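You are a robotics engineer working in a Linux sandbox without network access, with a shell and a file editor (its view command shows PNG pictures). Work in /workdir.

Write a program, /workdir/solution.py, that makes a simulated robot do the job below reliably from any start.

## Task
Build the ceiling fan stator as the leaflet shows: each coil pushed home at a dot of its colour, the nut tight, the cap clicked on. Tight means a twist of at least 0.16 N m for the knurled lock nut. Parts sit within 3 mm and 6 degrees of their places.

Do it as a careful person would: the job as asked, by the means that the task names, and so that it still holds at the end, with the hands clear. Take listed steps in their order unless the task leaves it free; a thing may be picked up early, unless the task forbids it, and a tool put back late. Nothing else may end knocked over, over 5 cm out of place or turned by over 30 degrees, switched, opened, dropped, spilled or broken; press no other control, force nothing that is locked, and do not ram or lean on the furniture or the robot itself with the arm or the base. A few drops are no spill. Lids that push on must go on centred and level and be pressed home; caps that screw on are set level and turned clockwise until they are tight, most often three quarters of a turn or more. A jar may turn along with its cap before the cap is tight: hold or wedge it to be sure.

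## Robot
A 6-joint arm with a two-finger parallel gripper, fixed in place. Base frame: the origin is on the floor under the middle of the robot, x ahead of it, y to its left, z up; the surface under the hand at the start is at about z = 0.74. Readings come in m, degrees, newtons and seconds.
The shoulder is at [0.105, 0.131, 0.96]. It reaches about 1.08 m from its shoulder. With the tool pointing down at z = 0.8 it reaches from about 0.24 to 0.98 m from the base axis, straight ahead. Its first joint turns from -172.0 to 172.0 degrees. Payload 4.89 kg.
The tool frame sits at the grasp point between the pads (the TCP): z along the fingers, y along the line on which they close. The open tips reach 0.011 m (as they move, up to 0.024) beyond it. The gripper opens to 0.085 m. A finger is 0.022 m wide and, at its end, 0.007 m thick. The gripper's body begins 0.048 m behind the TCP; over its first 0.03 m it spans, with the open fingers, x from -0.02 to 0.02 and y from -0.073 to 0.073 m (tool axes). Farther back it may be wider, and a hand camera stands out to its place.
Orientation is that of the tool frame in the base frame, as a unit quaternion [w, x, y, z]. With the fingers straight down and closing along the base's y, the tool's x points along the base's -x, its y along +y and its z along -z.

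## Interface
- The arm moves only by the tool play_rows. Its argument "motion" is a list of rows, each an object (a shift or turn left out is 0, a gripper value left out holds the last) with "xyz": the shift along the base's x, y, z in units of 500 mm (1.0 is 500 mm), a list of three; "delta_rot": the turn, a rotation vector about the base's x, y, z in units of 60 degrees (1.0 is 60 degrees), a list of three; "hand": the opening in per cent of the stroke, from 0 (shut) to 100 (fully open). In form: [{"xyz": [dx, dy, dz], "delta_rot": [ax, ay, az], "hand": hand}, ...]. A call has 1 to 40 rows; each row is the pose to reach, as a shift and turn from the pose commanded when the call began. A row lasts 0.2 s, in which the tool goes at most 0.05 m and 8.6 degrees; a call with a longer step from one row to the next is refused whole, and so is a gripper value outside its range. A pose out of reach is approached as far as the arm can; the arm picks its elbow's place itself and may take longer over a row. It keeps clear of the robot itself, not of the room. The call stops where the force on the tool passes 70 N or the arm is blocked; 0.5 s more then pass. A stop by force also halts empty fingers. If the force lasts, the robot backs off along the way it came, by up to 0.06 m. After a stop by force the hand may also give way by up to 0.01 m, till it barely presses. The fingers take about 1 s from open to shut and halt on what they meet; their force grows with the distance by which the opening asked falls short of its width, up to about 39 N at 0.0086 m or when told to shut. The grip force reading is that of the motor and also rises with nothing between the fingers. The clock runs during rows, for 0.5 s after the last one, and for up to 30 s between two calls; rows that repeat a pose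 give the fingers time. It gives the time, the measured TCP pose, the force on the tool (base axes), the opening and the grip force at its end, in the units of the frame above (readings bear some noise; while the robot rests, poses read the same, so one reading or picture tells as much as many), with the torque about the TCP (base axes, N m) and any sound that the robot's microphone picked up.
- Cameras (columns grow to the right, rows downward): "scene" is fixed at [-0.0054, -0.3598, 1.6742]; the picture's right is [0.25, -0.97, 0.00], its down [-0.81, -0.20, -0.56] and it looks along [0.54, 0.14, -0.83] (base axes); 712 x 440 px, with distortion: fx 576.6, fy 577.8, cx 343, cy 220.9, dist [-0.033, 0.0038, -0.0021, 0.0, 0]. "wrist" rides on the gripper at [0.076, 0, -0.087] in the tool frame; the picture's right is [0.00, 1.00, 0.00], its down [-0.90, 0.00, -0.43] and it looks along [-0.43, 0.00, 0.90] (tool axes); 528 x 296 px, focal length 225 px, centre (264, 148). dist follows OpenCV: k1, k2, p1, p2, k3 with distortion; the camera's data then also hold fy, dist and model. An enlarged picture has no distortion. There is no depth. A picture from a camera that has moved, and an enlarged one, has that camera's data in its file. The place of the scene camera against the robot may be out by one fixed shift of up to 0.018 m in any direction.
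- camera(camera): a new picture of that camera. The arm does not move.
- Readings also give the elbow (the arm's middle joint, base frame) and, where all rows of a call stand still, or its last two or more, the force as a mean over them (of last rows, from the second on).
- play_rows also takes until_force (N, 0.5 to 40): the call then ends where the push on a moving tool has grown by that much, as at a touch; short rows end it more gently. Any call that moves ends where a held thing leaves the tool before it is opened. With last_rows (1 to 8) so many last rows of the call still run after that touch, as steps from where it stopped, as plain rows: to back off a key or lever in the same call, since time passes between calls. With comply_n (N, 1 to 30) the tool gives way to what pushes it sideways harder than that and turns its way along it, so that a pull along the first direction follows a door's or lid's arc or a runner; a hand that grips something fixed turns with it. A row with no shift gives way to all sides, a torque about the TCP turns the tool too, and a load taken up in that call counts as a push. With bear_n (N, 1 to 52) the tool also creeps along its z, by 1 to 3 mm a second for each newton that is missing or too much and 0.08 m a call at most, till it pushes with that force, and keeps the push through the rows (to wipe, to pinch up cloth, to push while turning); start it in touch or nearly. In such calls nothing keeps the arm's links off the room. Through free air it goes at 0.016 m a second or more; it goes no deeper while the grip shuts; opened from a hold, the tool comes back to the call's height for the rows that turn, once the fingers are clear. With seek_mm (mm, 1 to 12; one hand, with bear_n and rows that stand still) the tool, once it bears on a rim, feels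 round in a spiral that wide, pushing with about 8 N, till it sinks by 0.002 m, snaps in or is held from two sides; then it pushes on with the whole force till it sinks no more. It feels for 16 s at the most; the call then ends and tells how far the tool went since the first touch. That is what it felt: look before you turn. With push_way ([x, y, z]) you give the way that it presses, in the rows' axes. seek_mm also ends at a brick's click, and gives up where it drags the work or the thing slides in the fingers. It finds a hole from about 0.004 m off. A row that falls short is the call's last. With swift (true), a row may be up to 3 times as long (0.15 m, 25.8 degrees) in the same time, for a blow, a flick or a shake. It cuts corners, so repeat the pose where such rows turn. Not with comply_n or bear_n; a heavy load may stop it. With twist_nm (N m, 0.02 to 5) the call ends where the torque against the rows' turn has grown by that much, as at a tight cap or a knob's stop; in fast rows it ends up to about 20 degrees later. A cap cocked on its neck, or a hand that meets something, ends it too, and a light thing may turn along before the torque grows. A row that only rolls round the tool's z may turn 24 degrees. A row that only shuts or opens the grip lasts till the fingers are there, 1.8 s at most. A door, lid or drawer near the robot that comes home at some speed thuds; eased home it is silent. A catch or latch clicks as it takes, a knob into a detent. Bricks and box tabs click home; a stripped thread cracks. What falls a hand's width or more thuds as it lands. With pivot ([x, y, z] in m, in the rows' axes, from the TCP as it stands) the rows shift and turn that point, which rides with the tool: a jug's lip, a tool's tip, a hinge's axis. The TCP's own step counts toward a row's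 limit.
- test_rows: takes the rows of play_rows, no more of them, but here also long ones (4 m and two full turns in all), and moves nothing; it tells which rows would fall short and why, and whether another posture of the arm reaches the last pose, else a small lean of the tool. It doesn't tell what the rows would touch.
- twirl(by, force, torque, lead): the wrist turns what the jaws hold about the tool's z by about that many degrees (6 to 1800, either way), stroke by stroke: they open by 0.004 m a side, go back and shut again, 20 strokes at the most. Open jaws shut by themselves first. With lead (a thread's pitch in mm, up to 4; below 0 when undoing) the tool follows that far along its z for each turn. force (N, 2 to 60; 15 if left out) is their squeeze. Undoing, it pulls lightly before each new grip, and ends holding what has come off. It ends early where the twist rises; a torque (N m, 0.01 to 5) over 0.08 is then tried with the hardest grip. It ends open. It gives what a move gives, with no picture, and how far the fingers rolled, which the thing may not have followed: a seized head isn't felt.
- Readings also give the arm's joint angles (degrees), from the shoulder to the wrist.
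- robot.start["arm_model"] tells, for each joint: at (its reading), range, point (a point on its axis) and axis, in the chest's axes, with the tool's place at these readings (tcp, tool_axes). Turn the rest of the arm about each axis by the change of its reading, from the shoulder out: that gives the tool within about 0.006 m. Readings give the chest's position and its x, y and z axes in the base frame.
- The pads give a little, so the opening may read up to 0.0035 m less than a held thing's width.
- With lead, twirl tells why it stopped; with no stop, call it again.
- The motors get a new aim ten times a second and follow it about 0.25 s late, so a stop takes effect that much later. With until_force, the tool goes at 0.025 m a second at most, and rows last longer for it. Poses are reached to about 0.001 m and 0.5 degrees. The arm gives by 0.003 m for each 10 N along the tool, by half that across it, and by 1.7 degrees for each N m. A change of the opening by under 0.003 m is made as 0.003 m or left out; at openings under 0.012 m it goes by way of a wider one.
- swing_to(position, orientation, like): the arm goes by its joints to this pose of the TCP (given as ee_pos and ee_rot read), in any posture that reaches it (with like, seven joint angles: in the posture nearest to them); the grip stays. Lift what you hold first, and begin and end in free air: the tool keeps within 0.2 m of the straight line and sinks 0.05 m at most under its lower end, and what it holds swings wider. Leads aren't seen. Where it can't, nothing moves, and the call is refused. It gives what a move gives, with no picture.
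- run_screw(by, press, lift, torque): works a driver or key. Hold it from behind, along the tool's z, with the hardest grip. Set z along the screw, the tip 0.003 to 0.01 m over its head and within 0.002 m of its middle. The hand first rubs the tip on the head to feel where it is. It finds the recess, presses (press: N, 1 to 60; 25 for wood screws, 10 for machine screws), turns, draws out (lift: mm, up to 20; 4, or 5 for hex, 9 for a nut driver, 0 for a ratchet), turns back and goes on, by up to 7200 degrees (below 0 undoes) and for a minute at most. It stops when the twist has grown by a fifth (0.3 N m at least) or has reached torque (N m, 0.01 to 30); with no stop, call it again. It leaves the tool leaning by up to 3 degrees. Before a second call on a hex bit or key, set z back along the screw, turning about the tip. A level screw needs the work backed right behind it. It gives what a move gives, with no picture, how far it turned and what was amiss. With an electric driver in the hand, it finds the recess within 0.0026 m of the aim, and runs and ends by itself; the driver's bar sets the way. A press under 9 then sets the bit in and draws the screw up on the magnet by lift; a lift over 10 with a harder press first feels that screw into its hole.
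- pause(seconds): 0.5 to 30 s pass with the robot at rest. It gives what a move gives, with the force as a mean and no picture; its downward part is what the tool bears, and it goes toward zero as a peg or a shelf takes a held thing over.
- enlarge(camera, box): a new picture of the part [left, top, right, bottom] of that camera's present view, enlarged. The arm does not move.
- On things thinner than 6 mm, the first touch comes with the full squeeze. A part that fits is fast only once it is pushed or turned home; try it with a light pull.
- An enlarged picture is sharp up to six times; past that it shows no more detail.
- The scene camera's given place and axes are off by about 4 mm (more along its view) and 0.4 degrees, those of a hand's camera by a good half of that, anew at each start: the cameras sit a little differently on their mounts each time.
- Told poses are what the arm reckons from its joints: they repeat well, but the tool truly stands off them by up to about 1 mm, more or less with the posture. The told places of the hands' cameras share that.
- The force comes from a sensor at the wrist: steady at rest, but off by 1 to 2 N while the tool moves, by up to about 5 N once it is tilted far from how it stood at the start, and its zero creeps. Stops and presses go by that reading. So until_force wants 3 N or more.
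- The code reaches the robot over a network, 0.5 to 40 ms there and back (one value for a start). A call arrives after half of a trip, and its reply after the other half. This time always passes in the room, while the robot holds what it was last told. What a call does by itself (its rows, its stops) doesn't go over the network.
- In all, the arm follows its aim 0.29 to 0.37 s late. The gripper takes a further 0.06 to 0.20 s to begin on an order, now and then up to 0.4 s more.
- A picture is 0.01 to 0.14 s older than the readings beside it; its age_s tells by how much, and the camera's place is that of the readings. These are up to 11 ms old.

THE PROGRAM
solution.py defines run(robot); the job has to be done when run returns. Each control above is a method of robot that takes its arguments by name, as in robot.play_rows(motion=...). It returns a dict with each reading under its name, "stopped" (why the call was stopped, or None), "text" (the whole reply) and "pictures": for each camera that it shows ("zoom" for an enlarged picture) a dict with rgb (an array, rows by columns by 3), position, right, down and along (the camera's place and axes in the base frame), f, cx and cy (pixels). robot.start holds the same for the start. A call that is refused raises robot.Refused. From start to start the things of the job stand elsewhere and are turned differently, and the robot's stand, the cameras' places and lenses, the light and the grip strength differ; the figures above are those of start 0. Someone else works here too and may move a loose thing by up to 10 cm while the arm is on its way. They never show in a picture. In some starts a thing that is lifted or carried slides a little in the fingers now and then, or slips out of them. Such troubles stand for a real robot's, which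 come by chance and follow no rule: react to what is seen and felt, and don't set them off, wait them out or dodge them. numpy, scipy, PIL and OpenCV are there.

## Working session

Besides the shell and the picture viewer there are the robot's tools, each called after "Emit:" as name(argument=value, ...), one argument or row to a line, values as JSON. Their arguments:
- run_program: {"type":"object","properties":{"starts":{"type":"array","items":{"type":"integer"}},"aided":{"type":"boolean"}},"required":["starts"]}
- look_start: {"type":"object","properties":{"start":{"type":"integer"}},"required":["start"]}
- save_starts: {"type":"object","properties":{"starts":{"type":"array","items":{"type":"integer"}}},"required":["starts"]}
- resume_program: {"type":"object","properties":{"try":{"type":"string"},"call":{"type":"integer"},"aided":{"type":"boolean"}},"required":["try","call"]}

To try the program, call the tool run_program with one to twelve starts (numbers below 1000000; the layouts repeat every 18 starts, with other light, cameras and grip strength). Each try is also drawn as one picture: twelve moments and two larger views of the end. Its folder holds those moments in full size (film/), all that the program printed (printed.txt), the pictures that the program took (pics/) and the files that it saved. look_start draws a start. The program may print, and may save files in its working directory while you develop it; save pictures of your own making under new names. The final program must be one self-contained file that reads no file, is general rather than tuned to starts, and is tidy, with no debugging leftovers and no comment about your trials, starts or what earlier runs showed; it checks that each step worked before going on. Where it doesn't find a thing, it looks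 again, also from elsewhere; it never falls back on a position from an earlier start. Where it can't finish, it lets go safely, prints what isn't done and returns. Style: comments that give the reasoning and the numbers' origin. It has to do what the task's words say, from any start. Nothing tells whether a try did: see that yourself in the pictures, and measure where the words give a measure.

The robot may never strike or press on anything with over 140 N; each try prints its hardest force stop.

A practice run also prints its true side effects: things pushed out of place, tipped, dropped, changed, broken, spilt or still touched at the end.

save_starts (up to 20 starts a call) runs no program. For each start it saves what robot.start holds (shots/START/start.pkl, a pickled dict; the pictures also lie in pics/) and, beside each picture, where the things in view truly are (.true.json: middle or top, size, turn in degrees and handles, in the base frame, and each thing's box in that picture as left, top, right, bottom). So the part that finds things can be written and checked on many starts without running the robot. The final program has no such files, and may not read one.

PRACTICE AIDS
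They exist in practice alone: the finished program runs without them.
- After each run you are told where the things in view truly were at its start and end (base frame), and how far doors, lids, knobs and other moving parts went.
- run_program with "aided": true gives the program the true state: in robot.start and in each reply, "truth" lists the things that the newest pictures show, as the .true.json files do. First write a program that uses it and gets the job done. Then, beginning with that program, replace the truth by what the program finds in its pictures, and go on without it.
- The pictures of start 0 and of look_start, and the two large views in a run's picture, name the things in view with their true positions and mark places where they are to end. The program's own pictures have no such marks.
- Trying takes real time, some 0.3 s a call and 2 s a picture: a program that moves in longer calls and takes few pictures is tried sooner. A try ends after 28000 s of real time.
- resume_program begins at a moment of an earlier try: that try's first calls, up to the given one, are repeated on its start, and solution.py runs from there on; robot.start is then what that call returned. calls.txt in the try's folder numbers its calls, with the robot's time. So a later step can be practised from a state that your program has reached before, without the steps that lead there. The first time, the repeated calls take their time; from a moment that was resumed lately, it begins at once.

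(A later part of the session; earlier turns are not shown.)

```bash
cd /workdir && cat src/60_plan.py src/70_bench.py
```

```text
# ---------------------------------------------------------------- keeping clear of things
SHAFT_HEIGHT = 0.069   # over the core
ROOMY = 0.005          # a gap that the errors of arm and pictures do not use up


def thin_out(points, cell):
    """One point per cube of this size, and the number of points that each stands for."""
    cubes = np.floor(points / cell).astype(np.int64) @ (1, 1 << 16, 1 << 32)
    _, index, counts = np.unique(cubes, return_index=True, return_counts=True)
    return points[index], counts


def fixed_points(board):
    """Points on the board's upper edge and on the stator with its coils and shaft."""
    edge = board.grid(0.002)
    edge = np.vstack([edge[0], edge[-1], edge[:, 0], edge[:, -1]] * 3)   # thrice, so as not to pass for strays
    disc = level_grid(board.core, STATOR_RADIUS, 0.004)
    disc[..., 2] += 0.007 * (board.from_shaft(disc) > 0.045)   # the coils stand over the core
    shaft = [board.core + level(h) * 0.008 + UP * z for h in range(0, 360, 45)
             for z in np.arange(0, SHAFT_HEIGHT + 0.006, 0.004)]
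    return np.vstack([edge, disc[board.from_shaft(disc) < STATOR_RADIUS], shaft])


def hand_boxes(opening):
    """Lower and upper corners of boxes in the tool frame that hold the hand's half with y > 0.
    All but the first two have 4 mm to spare, as their sizes are less sure."""
    y, tip = opening / 2, tip_reach(opening)
    boxes = np.array([
        [-0.011, y, tip - 0.019, 0.011, y + 0.008, tip],             # end of the finger
        [-0.0135, y, tip - 0.038, 0.0135, y + 0.018, tip - 0.019],   # its root
        [-0.024, 0, tip - 0.055, 0.024, y + 0.037, tip - 0.038],     # links
        [-0.024, 0, -0.078, 0.024, 0.074, tip - 0.055],              # body
        [-0.044, 0, -0.110, 0.044, 0.074, -0.074],
        [-0.049, 0, -0.230, 0.049, 0.049, -0.110],                   # flange and force sensor
        [0.040, 0, -0.125, 0.100, 0.021, -0.066]])                   # camera
    return boxes[:, :3], boxes[:, 3:]


class Obstacles:
    """Points on everything that the hand must not touch, and the ground under them."""

    def __init__(self, points, board, kinematics):
        self.points, self.board, self.kinematics = points.astype(np.float32), board, kinematics
        self.tree = cKDTree(points)

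    def gap(self, pose, opening, load=None):
        """The room round hand, wrist and `load` (a Grasp) at this pose; -1 if it is out of reach."""
        if not self.kinematics.reaches(pose):
            return -1.0
        low, high = hand_boxes(opening)
        if load:
            half = np.abs(load.in_hand.R) @ load.kind.half
            low, high = np.vstack([low, load.in_hand.p - half]), np.vstack([high, load.in_hand.p + half])
        local = pose.to_local(self.points)
        local[:, 1] = np.abs(local[:, 1])
        local = local[((local > low.min(0) - 0.012) & (local < high.max(0) + 0.012)).all(1), None]
        gaps = np.r_[np.maximum(low - local, local - high).max(-1).min(-1), [0.012] * 3]
        # The ground's height is known to a millimetre, so less room will do there.
        picks = np.array(list(product((0, 1), repeat=3)), bool)[:, None]
        corners = np.where(picks, high, low).reshape(-1, 3)
        corners = pose.to_world(np.vstack([corners, corners * (1, -1, 1)]))
        over_ground = (corners[:, 2] - self.board.ground(corners)).min() + 0.003
        # Wrist housings and forearm are balls of 70 mm.
        joints = self.kinematics.solve(pose)[1]
        balls = np.vstack([joints[:3], joints[2] + np.outer((0.2, 0.4), joints[3] - joints[2])])
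        round_arm = min(self.tree.query(balls, k=[3])[0].min(), balls[:, 2].min() - self.board.top) - 0.07
        # The two nearest points may be strays of the stereo matcher.
        return float(min(np.partition(gaps, 2)[2], over_ground, round_arm))

    def approach_gap(self, pose, opening, least):
        """The same for the way in along the fingers, and for the way down to that. The search ends
        at the first gap under `least`."""
        back, gap = [backed_off(pose, share * APPROACH) for share in (0, 0.5, 1)], np.inf
        for station in back + [back[-1].shifted(UP * 0.05)]:
            gap = min(gap, self.gap(station, opening))
            if gap < least:
                break
        return gap


# ---------------------------------------------------------------- choosing a grasp
APPROACH = 0.035
STAND_TILTS = (-58, 35)   # beyond these tilts the hand's body or its camera comes down to the board
# How far the finger tips pass a part's middle. They stay 2 mm or more over its foot, and over the
# cup's rim when they bring the spacer.
TIPS_PAST = {CUP: 0.0015, SPACER: 0.001, BEARING: 0.003, WASHER: 0.003, NUT: 0.0035, CAP: 0.005,
             **{kind: 0.006 for kind in COILS.values()}}
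# Where no square grasp has room or is in reach, the pads may close askew and turn the part as they do.
ASKEW_WAYS = [unit(level(heading) + UP * rise) for heading in range(0, 360, 15) for rise in (0, -0.3, 0.3)]
ASKEW_COST = 5


def backed_off(pose, by):
    return pose.shifted(-pose.R[:, 2] * by)


class Pinch:
    """What pads that close along y do to a part: they meet it at the width `extent` and turn it by
    `skew` degrees till it is square to them, at `pose` and with `width`."""

    def __init__(self, part, y):
        kind = part.kind
        R = frame_on(part.pose.R[:, 2], y + 1e-6) if kind.is_round else part.pose.R
        nearest = np.abs(y @ R).argmax()
        axis = R[:, nearest] * np.sign(y @ R[:, nearest])
        self.part, self.y, self.skew = part, y, angle_between(y, axis)
        self.width, self.extent = 2 * kind.half[nearest], 2 * kind.depth_below(frame_on(y).T @ R)
        self.pose = Pose(part.pose.p, Rotation.align_vectors([y], [axis])[0].as_matrix() @ R)


class Grasp:
    """A way to take a part. Only a part that is taken squarely from above while it stands upright
    is `final`, fit to be mounted; any other is set down on the board first."""

    def __init__(self, pinch, R, past, spare):
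        self.pinch, self.kind, self.width = pinch, pinch.part.kind, pinch.width
        self.opening = min(OPEN, pinch.extent + 2 * spare)
        self.pose = Pose(pinch.pose.p - R[:, 2] * (tip_reach(self.width) - past), R)
        self.in_hand = self.pose.inverse() * pinch.pose
        # The openings that the held part may give: the pads yield by up to 3.5 mm, and a coil taken
        # over its corners may turn either way, to 22 or 28 mm.
        self.narrowest, self.widest = self.width - 0.0035 - 0.006 * (pinch.skew > 30), pinch.extent + 0.0015
        along_hole = not self.kind.is_round and abs(self.in_hand.R[1, 0]) > 0.5
        self.final = pinch.part.upright and pinch.skew < 1 and R[2, 2] < -0.9999 and past > 0 and not along_hole

    def tilt_to_lay(self, axes):
        """The least tilt of the hand that brings one of these axes of the part upright, if any."""
        ups = [sign * self.in_hand.R[:, axis] for axis in axes for sign in (1, -1)]
        tilts = [np.degrees(np.arctan2(-up[0], -up[2])) for up in ups if abs(up[1]) < 0.15]
        return min((t for t in tilts if STAND_TILTS[0] <= t <= STAND_TILTS[1]), key=abs, default=None)

    def set_down_tilt(self):
        """Upright if that can be done; else the part is laid as it lay, to be stood up from there."""
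        tilt = self.tilt_to_lay([2])
        if tilt is None and not self.kind.is_round:
            tilt = self.tilt_to_lay([0, 1])
        return np.clip(np.degrees(np.arcsin(-self.pose.R[2, 0])), *STAND_TILTS) if tilt is None else tilt


def square_ways(part):
    """The ways in which the pads can close flat on a part."""
    R = part.pose.R
    if part.kind.is_round:
        return [frame_on(R[:, 2], UP + (1e-6, 0, 0)) @ level(heading) for heading in range(0, 360, 15)]
    return [*R.T, *-R.T]


def grasp_options(part, ways_to_close):
    """(cost, Grasp) pairs. The cost counts 4 for each step still to come, and a little for awkwardness."""
    depths = range(3 if TIPS_PAST[part.kind] >= 0.005 else 1)
    for pinch in (Pinch(part, y) for y in ways_to_close if abs(y[2]) < 0.7):
        y, down = pinch.y, frame_on(pinch.y, -UP)[:, 0]
        for tilt in (0, 10, -10, 20, -20, 28, -30, 33, -38, -45, -51, -56):
            z = turn(y, -tilt) @ down
            R = np.column_stack([np.cross(y, z), y, z])
            # A shallow grip and a narrow opening are for tight spots, such as beside the board's edge.
            for shallow, tight in product(depths, (0, 1)):
                grasp = Grasp(pinch, R, TIPS_PAST[part.kind] - 0.004 * shallow, 0.003 if tight else 0.006)
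                steps = 0 if grasp.final else 1 if grasp.tilt_to_lay([2]) is not None else 2
                awkward = abs(tilt) / 30 + 3 * abs(y[2]) + 1.5 * (shallow + tight) + pinch.skew / 10
                yield 4 * steps + awkward + ASKEW_COST * (pinch.skew > 1), grasp


def plan_grasp(part, obstacles, failed=(), askew=True):
    """The (cost, Grasp) that is cheapest once lack of room is counted in; None if there is none.
    Grasps like those at the poses `failed` are shunned."""
    best = None
    for ways_to_close in [square_ways(part)] + [ASKEW_WAYS] * askew:
        for cost, grasp in sorted(grasp_options(part, ways_to_close), key=first):
            if best and cost >= best[0]:
                break
            gap = obstacles.approach_gap(grasp.pose, grasp.opening, -0.008)
            if gap < -0.008:
                continue
            cost += 0.5 * (1000 * max(0.0, ROOMY - gap)) ** 2 + abs(obstacles.kinematics.roll_of(grasp.pose)) / 200
            cost += 10 * sum(np.linalg.norm(pose.p - grasp.pose.p) < 0.02
                             and abs(pose.R[:, 1] @ grasp.pose.R[:, 1]) > 0.95
                             and angle_between(pose.R[:, 2], grasp.pose.R[:, 2]) < 15 for pose in failed)
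            if best is None or cost < best[0]:
                best = (cost, grasp)
        if best and best[0] < ASKEW_COST + 8:
            break
    return best


def plan_set_down(grasp, obstacles, near):
    """The tool pose that sets the held part on a free spot of the board from which the next grasp
    is easy, or None."""
    board, tilt = obstacles.board, grasp.set_down_tilt()
    spots = board.grid(0.015, inset=0.015 + grasp.kind.half[0]).reshape(-1, 3)
    on_board = obstacles.points[obstacles.points[:, 2] > board.top + 0.003]
    room = cKDTree(on_board[:, :2]).query(spots[:, :2], k=[3])[0][:, 0] - grasp.kind.half[0]
    merit = np.minimum(room, 0.05) - 0.04 * np.linalg.norm((spots - near)[:, :2], axis=1)
    enough = 1.0 if grasp.tilt_to_lay([2]) is not None else 6.5   # cost of the plain next grasp
    best, tried = None, 0
    for spot in spots[np.argsort(-merit)[:180:3]]:
        for swing in (0, 30, -30, 60, -60, 90, -90, 120, -120, 150, -150):
            R = tool_down(heading_of(-spot) + swing, tilt)
            lying = Pose(spot + UP * grasp.kind.depth_below(R @ grasp.in_hand.R), R @ grasp.in_hand.R)
            pose = Pose(lying.p - R @ grasp.in_hand.p, R)
            # The hand comes down by feel, so a finger may touch the board a little before the part.
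            if obstacles.approach_gap(pose.shifted(UP * 0.005), grasp.width + 0.012, ROOMY) < ROOMY:
                continue
            flat = min(laid_flat(grasp.kind, lying.R), key=lambda F: np.linalg.norm(turn_between(F, lying.R)))
            then = plan_grasp(Part(grasp.kind, Pose(lying.p, flat), 1.0, True), obstacles, askew=False)
            if then and (best is None or then[0] < best[0]):
                best = (then[0], pose)
            tried += 1
            if best and (best[0] < enough or tried >= 30):
                return best[1]


def round_the_stator(start, end, core, radius):
    """Corners of the level way from start to end that keeps this far from the shaft."""
    a, b = (start - core)[:2], (end - core)[:2]
    sweep = (heading_of(b) - heading_of(a) + 180) % 360 - 180
    normal = np.array([b[1] - a[1], a[0] - b[0]])
    corners = []
    for share in np.linspace(0, 1, 2 + int(abs(sweep) / 12))[1:-1]:
        out = level(heading_of(a) + share * sweep)
        straight = (normal @ a) / (normal @ out[:2])
        corners.append(np.r_[core[:2], start[2] + share * (end[2] - start[2])] + out * max(radius, straight))
    return corners


# ---------------------------------------------------------------- what lies on the bench
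COIL_HOME = 0.0585      # from the shaft to the middle of a coil that lies against the hub
TOOTH_DROP = 0.0066     # from the core's top to the middle of a tooth
MAYBE, SURE = 0.12, 0.3   # qualities of a fit: worth a close look; taken for a true part


class Bench:
    """Keeps track of the loose parts and the obstacles, and moves the hand between them."""

    def __init__(self, arm, eyes, board, phase):
        self.arm, self.eyes, self.board, self.phase = arm, eyes, board, phase
        self.cloud = np.zeros((0, 3))
        self.parts = []
        self.surveys = 0
        self.misses = []   # places where a part was not found or could not be taken

    def obstacles(self, without=None):
        """Known parts count with their true shape, everything else as stereo shows it."""
        cloud, shapes = self.cloud, []
        for part in self.parts:
            if part.quality >= SURE:
                cloud = self.apart_from(part, cloud)
                shapes += [part.pose.to_world(part.kind.samples[3.5][:, :3])] * (part is not without)
        return Obstacles(np.vstack([fixed_points(self.board), cloud, *shapes]), self.board, self.arm.kinematics)

    def apart_from(self, part, cloud):
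        """Stereo fattens outlines by up to 10 mm. Beside the board, such points may also belong to
        the things that a part has rolled against, so fewer are dropped there."""
        return cloud[part.kind.outside_by(part.pose, cloud) > np.where(self.board.inside_by(cloud) > -0.005, 0.011, 0.005)]

    def take_away(self, part):
        self.cloud = self.apart_from(part, self.cloud)
        self.parts.remove(part)

    def tooth(self, number, radius=COIL_HOME):
        """The pose of a coil on this tooth, its middle that far from the shaft."""
        heading = self.phase + 30 * number
        return Pose(self.board.core + level(heading) * radius - UP * TOOTH_DROP, turn(UP, heading))

    def travel(self, goal, grip=None, load=None):
        """Up, across and down to `goal`. A load goes low and round the stator, so that it neither
        falls far nor onto the work if it slips."""
        arm, obstacles, core = self.arm, self.obstacles(), self.board.core
        opening = load.width if load else OPEN
        best = None
        for height, turning in product((0.012, 0.055, 0.125) if load else (0.11, 0.18), ((0, 1), (0.5, 1), (0, 0.5))):
            start, end = (pose.shifted(UP * max(0.0, core[2] + height - pose.p[2])) for pose in (arm.aim, goal))
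            via = round_the_stator(start.p, end.p, core, STATOR_RADIUS + 0.04) if load else ()
            poses = arm.line(start, end, 0.03 if load else 0.048, via, turning)
            gap = min(obstacles.gap(pose, opening, load) for pose in poses)
            if best is None or gap > best[0] + 0.002:
                best = (gap, start, poses)
            if gap > 0.009:
                break
        _, start, poses = best
        if start.p[2] > arm.aim.p[2] + 0.001:
            arm.go(start, step=0.03)
        arm.follow(poses, grip)
        if poses[-1].p[2] > goal.p[2] + 0.0001:
            arm.go(goal, step=0.03)

    def look(self, target, distance, headings, stations):
        """Views of `target` from stations (shift sideways, zoom) in a row; the first two make a
        stereo pair. Far targets need a tilted hand. Returns None if no stance will do."""
        obstacles = self.obstacles()
        headings = sorted(headings, key=lambda heading: level(heading) @ target)[:2]
        for tilt, heading, farther in product(range(0, 50, 5), headings, (0, 0.05)):
            middle = stance(target, distance + farther, heading, tilt)
            inward = middle.R[:, 1] * (np.sign(middle.R[:, 1] @ (self.board.core - target)) or 1)
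            poses = [middle.shifted(inward * shift) for shift, _ in stations]
            if all(obstacles.gap(pose, OPEN) > 0.01 for pose in poses):
                break
        else:
            return None
        views = []
        for pose, (_, zoom) in zip(poses, stations):
            self.travel(pose, grip=OPEN)
            views.append(self.eyes.view(target, zoom, self.board, self.parts))
        self.note_obstacles(*sorted(views[:2], key=lambda view: view.pose.p @ middle.R[:, 1]), distance + farther)
        return views

    def note_obstacles(self, left, right, distance):
        points, colours = stereo_cloud(left, right, 0.45 * distance, 1.5 * distance)
        # Bare wood has too little pattern to be matched; the board is known anyway.
        tint = colour_features(colours * (BOARD_RGB / left.wood)) - colour_features(BOARD_RGB)
        bare = (np.abs(tint) < (0.03, 0.03, 0.35)).all(-1)
        bare &= self.board.inside_by(left.on_level(left.project(points), self.board.top)) > -0.002
        points = points[~bare & (points[:, 2] > self.board.ground(points) + 0.02 * distance)]
        points, counts = thin_out(points, 0.003)
        # What these pictures show replaces what was known, except for tall things: they may be thin
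        # enough to be missed.
        old = self.cloud
        stale = left.shows(old, 5) & right.shows(old, 5) & (old[:, 2] < self.board.top + 0.05)
        self.cloud = thin_out(np.vstack([points[counts >= 4], old[~stale]]), 0.003)[0]

    def is_loose(self, part):
        """Tells a loose part from one that is mounted, and from the stator's own colours."""
        if self.board.from_shaft(part.pose.p) < 0.012:
            return False
        on_teeth = [np.linalg.norm(part.pose.p - self.tooth(number).p) < 0.016 for number in range(12)]
        return not any(on_teeth) and self.board.inside_by(part.pose.p) > -0.16

    def note_part(self, part):
        """Add a part to the list, unless something at its place explains the pictures better."""
        rivals = [other for other in self.parts if other.overlaps(part)]
        if part.quality > MAYBE and self.is_loose(part) and all(o.quality < part.quality for o in rivals):
            self.parts = [other for other in self.parts if other not in rivals] + [part]

    def scan(self, target, kinds, skew=20):
        """Note the parts of these kinds within some 0.18 m of `target` along the board, 0.12 m across.
        The pair is taken askew to the board, since stereo misses edges that run along its base."""
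        views = self.look(target, 0.35, self.phase + skew + np.array([90, -90]), ((-0.03, 1.85), (0.03, 1.85)))
        for kind in kinds if views else ():
            for guess in find_blobs(kind, views, self.board, target, 0.26)[:12]:
                if self.board.inside_by(guess) > -0.16 and all(view.shows(guess, 10) for view in views):
                    self.note_part(fit_part(kind, views, guess, self.board, False))

    def survey(self, kinds):
        """Scan the board and its surroundings, each time from other places than the last."""
        board, again = self.board, self.surveys % 2
        self.surveys += 1
        (u0, v0), (u1, v1) = board.low + (0.04, 0.06), board.high - (0.02, 0.03)
        along = np.linspace(u0 - 0.06 * again, u1 + 0.04 * again, 3 + again)
        for i, u in enumerate(along):
            for v in (v0 - 0.02 * again, v1 + 0.03 * again)[::1 if i % 2 else -1]:
                self.scan(board.frame.to_world([u, v, 0.01]), kinds, -20 if again else 20)

    def misses_at(self, part):
        return sum(np.linalg.norm(place - part.pose.p) < 0.015 for place in self.misses)

    def examine(self, guess):
        """Look closely at a part from the list, just before it is taken, since it may have been
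        moved. The third view, from well aside, tells its tilt. Returns the part as it is, or None."""
        kind, target = guess.kind, guess.pose.p
        swing = (45, 20, 70)[self.misses_at(guess) % 3]   # after a miss it looks from elsewhere
        views = self.look(target, 0.26, self.phase + np.arange(swing, 360, 90), ((-0.025, 2), (0.025, 2), (0.14, 3)))
        self.parts.remove(guess)
        places = []
        if views:
            places = [np.r_[target[:2], self.board.support(target)]]
            places += [blob for blob in find_blobs(kind, views[:2], self.board, target, 0.05)
                       if 0.008 < np.linalg.norm((blob - target)[:2]) < 0.035]
        for place in places:
            part = fit_part(kind, views, place, self.board, True)
            if part.quality > SURE and self.is_loose(part):
                self.parts = [other for other in self.parts if not other.overlaps(part)] + [part]
                return part
        self.misses.append(target)
        if guess.quality > SURE:
            self.scan(target, [kind], -20)
        return None

    def locate(self, kind):
        """A loose part of this kind, freshly seen: an easy one first, to make room for the others."""
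        def effort(part):
            awkward = not part.upright or self.board.inside_by(part.pose.p) < 0
            ease = 0.5 * awkward + self.board.from_shaft(part.pose.p)
            return 0.4 * self.misses_at(part) + (2 - part.quality if part.quality < SURE or kind.is_round else ease)

        for search in range(3):
            if search:
                self.survey([kind])
            for _ in range(5):
                known = [part for part in self.parts if part.kind is kind]
                part = known and self.examine(min(known, key=effort))
                if part:
                    return part
        return None
```

```bash
cd /workdir && cat src/34_parts.py
```

```text
# ---------------------------------------------------------------- how the parts look
# Each material as measured on close pictures, in one or two shades: the colour, the spread of the
# two tints of colour_features(), and how dark and bright the light makes it.
MATERIALS = {
    "red": [((168, 42, 27), (0.06, 0.035), (0.25, 1.2))],
    "yellow": [((184, 138, 19), (0.035, 0.045), (0.22, 1.3))],
    "blue": [((40, 67, 105), (0.05, 0.035), (0.25, 1.35)),
             ((85, 72, 80), (0.05, 0.035), (0.25, 1.35))],      # a flange's thin edge, blurred into the copper
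    "copper": [((159, 76, 23), (0.07, 0.035), (0.3, 1.5)),
               ((229, 166, 114), (0.05, 0.035), (0.95, 1.2))],  # its gloss
    "white": [((185, 165, 124), (0.02, 0.02), (0.7, 1.25))],
    "brass": [((116, 79, 24), (0.03, 0.03), (0.45, 1.6))],
    "shade": [((32, 21, 8), (0.06, 0.06), (0.3, 1.6))],
    "steel": [((115, 102, 75), (0.025, 0.025), (0.8, 2.3))],
    "seal": [((55, 47, 35), (0.02, 0.025), (0.7, 3.0))],
    "grey": [((55, 47, 35), (0.02, 0.025), (0.55, 1.3))],
    "fibre": [((143, 54, 29), (0.04, 0.025), (0.6, 1.2))],
    "black": [((30, 27, 22), (0.025, 0.03), (0.35, 1.5))],
}


def colour_features(rgb):
    """Red over green, green over blue and log brightness. The 15 calms the noise in the dark."""
    r, g, b = np.moveaxis(rgb, -1, 0)
    total = r + g + b + 15
    return np.stack([(r - g) / total, (g - b) / total, np.log(total / (BOARD_RGB.sum() + 15))], -1)


class View(Picture):
    """A hand camera picture that tells for each pixel how much it speaks for a material."""

    def __init__(self, data, mount, board, wood, parts):
        super().__init__(data, mount)
        smooth = cv2.GaussianBlur(self.rgb.astype(np.float32), (0, 0), 0.8)
        # Exposure and cast change from picture to picture: the bare board serves as grey card.
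        grid = board.grid(0.003)
        seen = self.sample(smooth, grid)[self.shows(grid, 1)]
        tint = colour_features(seen * (BOARD_RGB / wood)) - colour_features(BOARD_RGB)
        bare = seen[(np.abs(tint) < (0.035, 0.035, 0.7)).all(-1)]
        self.wood = np.median(bare, axis=0) if len(bare) > 20 else wood
        self.features = colour_features(smooth * (BOARD_RGB / self.wood)).astype(np.float32)
        # The picture's histogram, with the known parts left out, tells how common each colour is anyway.
        rest = np.ones(self.rgb.shape[:2], bool)
        for part in parts:
            rest &= self.gap_to(part.kind, part.pose) > 0.003
        size = np.array([0.02, 0.02, 0.15])
        cells = np.clip((self.features + (0.4, 0.4, 3.3)) / size, 0, (59, 49, 31)).astype(int)
        cells = np.ravel_multi_index(np.moveaxis(cells, -1, 0), (60, 50, 32))
        counts = np.bincount(cells[rest], minlength=60 * 50 * 32).reshape(60, 50, 32) / max(1, rest.sum())
        self.common = np.log(ndimage.gaussian_filter(counts, 0.8) / size.prod() + 1.0).ravel()[cells]
        self.maps = {}

    def gap_to(self, kind, pose):
        """Per pixel: how far it lies outside the outline of a part at this pose, in metres."""
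        outside = np.ones(self.rgb.shape[:2], np.uint8)
        pixels = self.project(pose.to_world(kind.samples[2.0][:, :3])).clip(-5000, 5000)
        cv2.fillConvexPoly(outside, cv2.convexHull(np.rint(pixels).astype(np.int32)), 0)
        if outside.all():
            return outside * np.inf
        return cv2.distanceTransform(outside, cv2.DIST_L2, 3) * self.pose.to_local(pose.p)[2] / self.f[0]

    def evidence(self, material):
        """Per pixel, from -1 to 1: is this colour likelier on the material than anywhere else?"""
        if material not in self.maps:
            own = -np.inf
            for rgb, tints, gains in MATERIALS[material]:
                limits = colour_features(np.outer(gains, rgb))[:, 2]
                # The shade of the material that is as bright as the pixel, as far as there is one.
                gain = (np.exp(self.features[..., 2].clip(*limits)) * (BOARD_RGB.sum() + 15) - 15) / sum(rgb)
                misses = (self.features - colour_features(gain[..., None] * rgb)) / (*tints, 0.15)
                volume = 2 * np.pi * np.prod(tints) * (np.ptp(limits) + 0.38)   # of that Gaussian tube
                own = np.maximum(own, -0.5 * (misses ** 2).sum(-1) - np.log(volume))
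            self.maps[material] = np.tanh((own - self.common) / 2).astype(np.float32)
        return self.maps[material]

    def stack(self, materials, blur):
        """The evidence maps one under the other, blurred by that many pixels."""
        key = (materials, round(blur * 2) / 2)
        if key not in self.maps:
            self.maps[key] = np.vstack([cv2.GaussianBlur(self.evidence(m), (0, 0), max(key[1], 0.5))
                                        for m in materials])
        return self.maps[key]


def cell_middles(a, b, step):
    count = max(1, int(round(abs(b - a) / step)))
    return a + (b - a) * (np.arange(count) + 0.5) / count, abs(b - a) / count


def coil_surface(colour, step):
    """Patches (points, normal, area of each point, material) in mm. The hole runs along x through
    two 22 x 28 flanges; the winding between them stands back by 1 mm."""
    octant = [(0, 11, (6.3, 11), (0, 14), colour), (0, 11, (0, 6.3), (7.3, 14), colour),
              (1, 11, (9, 11), (0, 14), colour), (2, 14, (9, 11), (0, 11), colour),
              (1, 10, (0, 9), (0, 13), "copper"), (2, 13, (0, 9), (0, 10), "copper")]
    for axis, depth, first, second, material in octant:
        (a, da), (b, db) = cell_middles(*first, step), cell_middles(*second, step)
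        points = np.insert(np.array(list(product(a, b)), float), axis, depth, axis=1)
        for signs in product((1, -1), repeat=3):
            yield points * signs, np.eye(3)[axis] * signs, da * db, material


def turned_surface(profile, step):
    """The same for a profile of (r, z) to (r, z) strokes, drawn with the outside on their left."""
    for r0, z0, r1, z1, material in profile:
        length = np.hypot(r1 - r0, z1 - z0)
        places, width = cell_middles(0, length, step)
        for s in places / length:
            r, z = r0 + (r1 - r0) * s, z0 + (z1 - z0) * s
            angles, arc = cell_middles(0, 2 * np.pi, step / r)
            out = np.column_stack([np.cos(angles), np.sin(angles), np.zeros_like(angles)])
            yield out * r + UP * z, (out * (z0 - z1) + UP * (r1 - r0)) / length, width * arc * r, material


class Kind:
    """A kind of part: its size, how its surface looks and the ways it can lie."""

    def __init__(self, name, size, surface, is_round):
        self.name, self.is_round = name, is_round
        self.half = np.array(size) / 2000
        self.materials = tuple(dict.fromkeys(patch[3] for patch in surface(3.0)))
        self.samples = {}
        for step in (3.5, 2.0, 1.0):
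            patches = [np.column_stack([p / 1000, np.broadcast_to(n, p.shape),
                                        np.tile([a, self.materials.index(m)], (len(p), 1))])
                       for p, n, a, m in surface(step)]
            self.samples[step] = np.vstack(patches).astype(np.float32)
        if is_round:
            angles = [(0, 0, 0)] + list(product(range(0, 360, 20), (25, 50, 70, 90), (0,)))
        else:
            angles = list(product(range(0, 180, 15), range(-60, 91, 30), range(0, 180, 30)))
        self.attitudes = Rotation.from_euler("ZYX", angles, degrees=True).as_matrix()

    @classmethod
    def coil(cls, colour):
        return cls(colour + " coil", (22, 22, 28), lambda step: coil_surface(colour, step), False)

    @classmethod
    def ring(cls, name, diameter, height, side, face):
        """A part that looks alike from both ends; `face` lists (outer r, inner r, material).
        A side that mirrors its surroundings has no material."""
        r, z = diameter / 2, height / 2
        profile = [stroke for a, b, m in face for stroke in ((b, z, a, z, m), (a, -z, b, -z, m))]
        profile += [(r, z, r, -z, side)] if side else []
        return cls(name, (diameter, diameter, height), lambda step: turned_surface(profile, step), True)

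    def depth_below(self, R):
        """How far the lowest point lies under the middle at orientations R."""
        up = np.abs(R[..., 2, :])
        if self.is_round:
            return self.half[0] * np.hypot(up[..., 0], up[..., 1]) + self.half[2] * up[..., 2]
        return up @ self.half

    def outside_by(self, pose, points):
        """About how far points lie outside the part's hull."""
        local = np.abs(pose.to_local(points))
        if self.is_round:
            local[:, 0] = local[:, 1] = np.hypot(local[:, 0], local[:, 1])
        return (local - self.half).max(-1)


COILS = {colour: Kind.coil(colour) for colour in ("red", "yellow", "blue")}
CUP = Kind.ring("joint cup", 56, 11, "white", [(28, 12, "white")])
SPACER = Kind.ring("spacer", 23, 20, "brass", [(11.5, 7.5, "brass"), (7.5, 0, "shade")])
BEARING = Kind.ring("bearing", 35, 11, None, [(17.5, 14.5, "steel"), (14.5, 10.7, "seal"), (10.7, 7.7, "steel")])
WASHER = Kind.ring("washer", 28, 2, "fibre", [(14, 8.4, "fibre")])
NUT = Kind.ring("nut", 34, 12, "grey", [(17, 7.5, "grey")])
CAP = Kind("cap", (21, 21, 18), lambda step: turned_surface(
    [(0, 9, 6.5, 9, "black"), (6.5, 9, 10.5, 4, "black"), (10.5, 4, 10.5, -9, "black"),
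     (10.5, -9, 0, -9, "black")], step), True)
PEG_HEIGHT = 0.010   # the washer waits on a stepped peg
KINDS = [*COILS.values(), CUP, SPACER, BEARING, WASHER, NUT, CAP]


# ---------------------------------------------------------------- fitting parts to pictures
def match(kind, views, p, R, step):
    """For poses (p, R), by material: the evidence summed over what the part would cover, and that area.

    The sum is largest where the model covers all pixels of its materials and no others."""
    samples = kind.samples[step]
    points, normals, areas, material = samples[:, :3].T, samples[:, 3:6].T, samples[:, 6], samples[:, 7]
    by_material = np.eye(len(kind.materials), dtype=np.float32)[material.astype(int)]
    total, covered = 0.0, 0.0
    for view in views:
        rows, cols = view.rgb.shape[:2]
        Rc, pc = (view.pose.R.T @ R).astype(np.float32), view.pose.to_local(p).astype(np.float32)
        x, y, z = (Rc[:, i] @ points + pc[:, i:i + 1] for i in range(3))
        facing = -np.einsum("kij,ki->kj", Rc, pc) @ normals - (points * normals).sum(0)
        pixels = np.maximum(facing, 0) * areas / (z * z * z)
        (fx, fy), (cx, cy) = view.f.tolist(), view.centre.tolist()
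        u, v = x / z * fx + cx, y / z * fy + cy
        u[(v < 0) | (v > rows - 1)] = -2
        maps = view.stack(kind.materials, 0.35 * step / 1000 * fx / float(np.median(pc[:, 2])))
        total += (cv2.remap(maps, u, v + material * rows, cv2.INTER_LINEAR) * pixels) @ by_material
        covered += pixels @ by_material
    return total, covered


def refine(kind, views, pose, freedom, step, floor=None):
    """Climb to the best match. Each row of `freedom` is a way to vary the pose (shift and rotation
    vector, base axes) and gives the first search width. With `floor` the part's lowest point stays
    at that height. Returns (summed evidence, pose)."""
    rng = np.random.default_rng(0)
    freedom = np.array(freedom, float)
    count = 16 * len(freedom)
    mean, spread = np.zeros(len(freedom)), np.eye(len(freedom))

    def poses(x):
        change = x @ freedom
        p, R = pose.p + change[:, :3], Rotation.from_rotvec(change[:, 3:]).as_matrix() @ pose.R
        if floor is not None:
            p[:, 2] = floor + kind.depth_below(R)
        return p, R

    for _ in range(6 + len(freedom)):
        offsets = rng.standard_normal((count // 2, len(freedom))) @ np.linalg.cholesky(spread).T
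        tries = mean + np.vstack([offsets, -offsets])
        best = tries[np.argsort(-match(kind, views, *poses(tries), step)[0].sum(1))[:count // 6]]
        spread = 0.2 * spread + 0.8 * (best - mean).T @ (best - mean) / len(best)
        mean = best.mean(0)
    p, R = poses(mean[None])
    return match(kind, views, p, R, step)[0].sum(), Pose(p[0], R[0])


def ways(shifts, by, axes=(), degrees=0.0):
    """Rows for refine(): shifts of `by` along some vectors, turns of `degrees` about others."""
    return ([np.r_[np.multiply(s, by), 0, 0, 0] for s in shifts]
            + [np.r_[0, 0, 0, np.multiply(a, np.radians(degrees))] for a in axes])


def quality_of(kind, views, pose):
    """Up to 1: how well a part at this pose explains the pictures. A true one gets over 0.3."""
    evidence, covered = (sums[0] for sums in match(kind, views, pose.p[None], pose.R[None], 1.0))
    # A thin part seen edge on would fit any scrap of its colour, so it has to fill its full face.
    face = sum(np.pi * kind.half[0] ** 2 * 1e6 / view.pose.to_local(pose.p)[2] ** 2 for view in views)
    quality = evidence.sum() / max(covered.sum(), 0.6 * face)
    # A patch of something larger, such as paper or a finger, has the same colour all round it.
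    for view in views:
        gap = view.gap_to(kind, pose)
        band = (gap > 0.002) & (gap < 0.006)
        alike = np.mean(view.evidence(kind.materials[0])[band] > 0) if band.any() else 1.0
        quality -= 2 * max(0.0, alike - 0.1) / len(views)
    return float(quality)


class Part:
    """A part as seen. `resting` tells that it lies flat on a known level."""

    def __init__(self, kind, pose, quality, resting):
        self.kind, self.pose, self.quality, self.resting = kind, pose, quality, resting

    @property
    def upright(self):
        return self.resting and abs(self.pose.R[2, 2]) > 0.99

    def overlaps(self, other):
        return np.linalg.norm((self.pose.p - other.pose.p)[:2]) < 0.72 * (self.kind.half[0] + other.kind.half[0])


def laid_flat(kind, R):
    """The orientations near R in which the part can lie on a level surface."""
    ups = (R[:, 2], frame_on(R[:, 2], UP + 1e-6)[:, 0]) if kind.is_round else R.T
    ups = [up * np.sign(up[2]) for up in ups if abs(up[2]) > 0.55]
    return [Rotation.align_vectors([UP], [up])[0].as_matrix() @ R for up in ups]


def look_alikes(kind, R):
    """A coil that is rolled by a quarter turn about its hole looks much the same."""
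    return [R] if kind.is_round else [R, R @ turn((1, 0, 0), 90)]


def unlikely(kind, pose, board):
    """0 to 0.5: how far a pose would have the part float beside the board or sink into it."""
    points = pose.to_world(kind.samples[3.5][:, :3])
    if points[:, 2].min() > board.top - 0.003:
        fault = -board.inside_by(pose.p)
    else:
        fault = np.minimum(board.inside_by(points), board.top - points[:, 2]).max()
    return float(np.clip((fault - 0.002) / 0.01, 0, 0.5))


def fit_part(kind, views, guess, board, close):
    """The part whose middle is within some 12 mm of `guess`, a point on its ground. Only `close`
    pictures from well apart can tell the height of a part that lies on something unknown."""
    level_ways, step = np.eye(3)[:2], 1.0 if close else 2.0
    floors = [guess[2]]
    if abs(board.inside_by(guess)) < 0.025:
        floors = [board.top, board.top - BOARD_THICKNESS]
    if kind is WASHER:
        floors.append(board.top + PEG_HEIGHT)

    def turns(R):
        return R.T[:2] if kind.is_round else np.eye(3)

    shifts = np.array(list(product(range(-12, 13, 4), range(-12, 13, 4), (0,)))) / 1000
    R = np.repeat(kind.attitudes, len(shifts), axis=0)
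    leaning, flat = [], []
    for floor in floors:
        p = np.r_[guess[:2], floor] + shifts + UP * kind.depth_below(kind.attitudes)[:, None, None]
        scores = match(kind, views, p.reshape(-1, 3), R, 3.5)[0].sum(1).reshape(p.shape[:2])
        starts = [Pose(p[i, scores[i].argmax()], kind.attitudes[i]) for i in np.argsort(-scores.max(1))[:4]]
        fits = [refine(kind, views, s, ways(level_ways, 0.002, turns(s.R), 10), 2.0, floor) for s in starts]
        pose = max(fits, key=first)[1]
        for R1 in look_alikes(kind, pose.R):
            leaning.append(refine(kind, views, Pose(pose.p, R1), ways(level_ways, 0.001, turns(R1), 4), step, floor))
        for laid in (R1 for R0 in laid_flat(kind, pose.R) for R1 in look_alikes(kind, R0)):
            spin = [] if kind.is_round and abs(laid[2, 2]) > 0.9 else [UP]
            flat.append(refine(kind, views, Pose(pose.p, laid), ways(level_ways, 0.0015, spin, 5), step, floor))

    def likeliest(fits):
        return max(((total - abs(total) * unlikely(kind, pose, board), pose) for total, pose in fits), key=first)

    total, pose = likeliest(leaning)
    if close:
        free = refine(kind, views, pose, ways(np.diag([1, 1, 3]), 0.002, turns(pose.R), 6), step)
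        total, pose = max((total, pose), (0.85 * free[0], free[1]), key=first)
    # Most parts lie flat, above all away from the board's edge. If that explains the pictures
    # nearly as well, it is the surer pose.
    flat_total, flat_pose = likeliest(flat)
    resting = bool(flat_total > total * (0.85 if board.inside_by(pose.p) > 0.02 else 0.92))
    pose = flat_pose if resting else pose
    return Part(kind, pose, quality_of(kind, views, pose), resting)


def find_blobs(kind, views, board, centre, half):
    """Points on the ground round `centre` over which all views show the kind's materials."""
    step = 0.002
    grid = level_grid(centre, half, step)
    grid[..., 2] = board.support(grid)
    size = 0.55 * kind.half[0] / step
    blob, own = np.inf, np.inf
    for view in views:
        seen = [view.sample(view.evidence(m), grid + UP * 1.3 * kind.half[2]).clip(0) for m in kind.materials]
        some = np.max(seen, axis=0)
        blob = np.minimum(blob, cv2.GaussianBlur(some, (0, 0), size) - cv2.GaussianBlur(some, (0, 0), 2.5 * size))
        own = np.minimum(own, cv2.GaussianBlur(seen[0], (0, 0), 1.5 * size))
    peaks = (blob == ndimage.maximum_filter(blob, int(3 * size))) & (blob > 0.12) & (own > 0.02)
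    return grid[peaks][np.argsort(-blob[peaks])]
```

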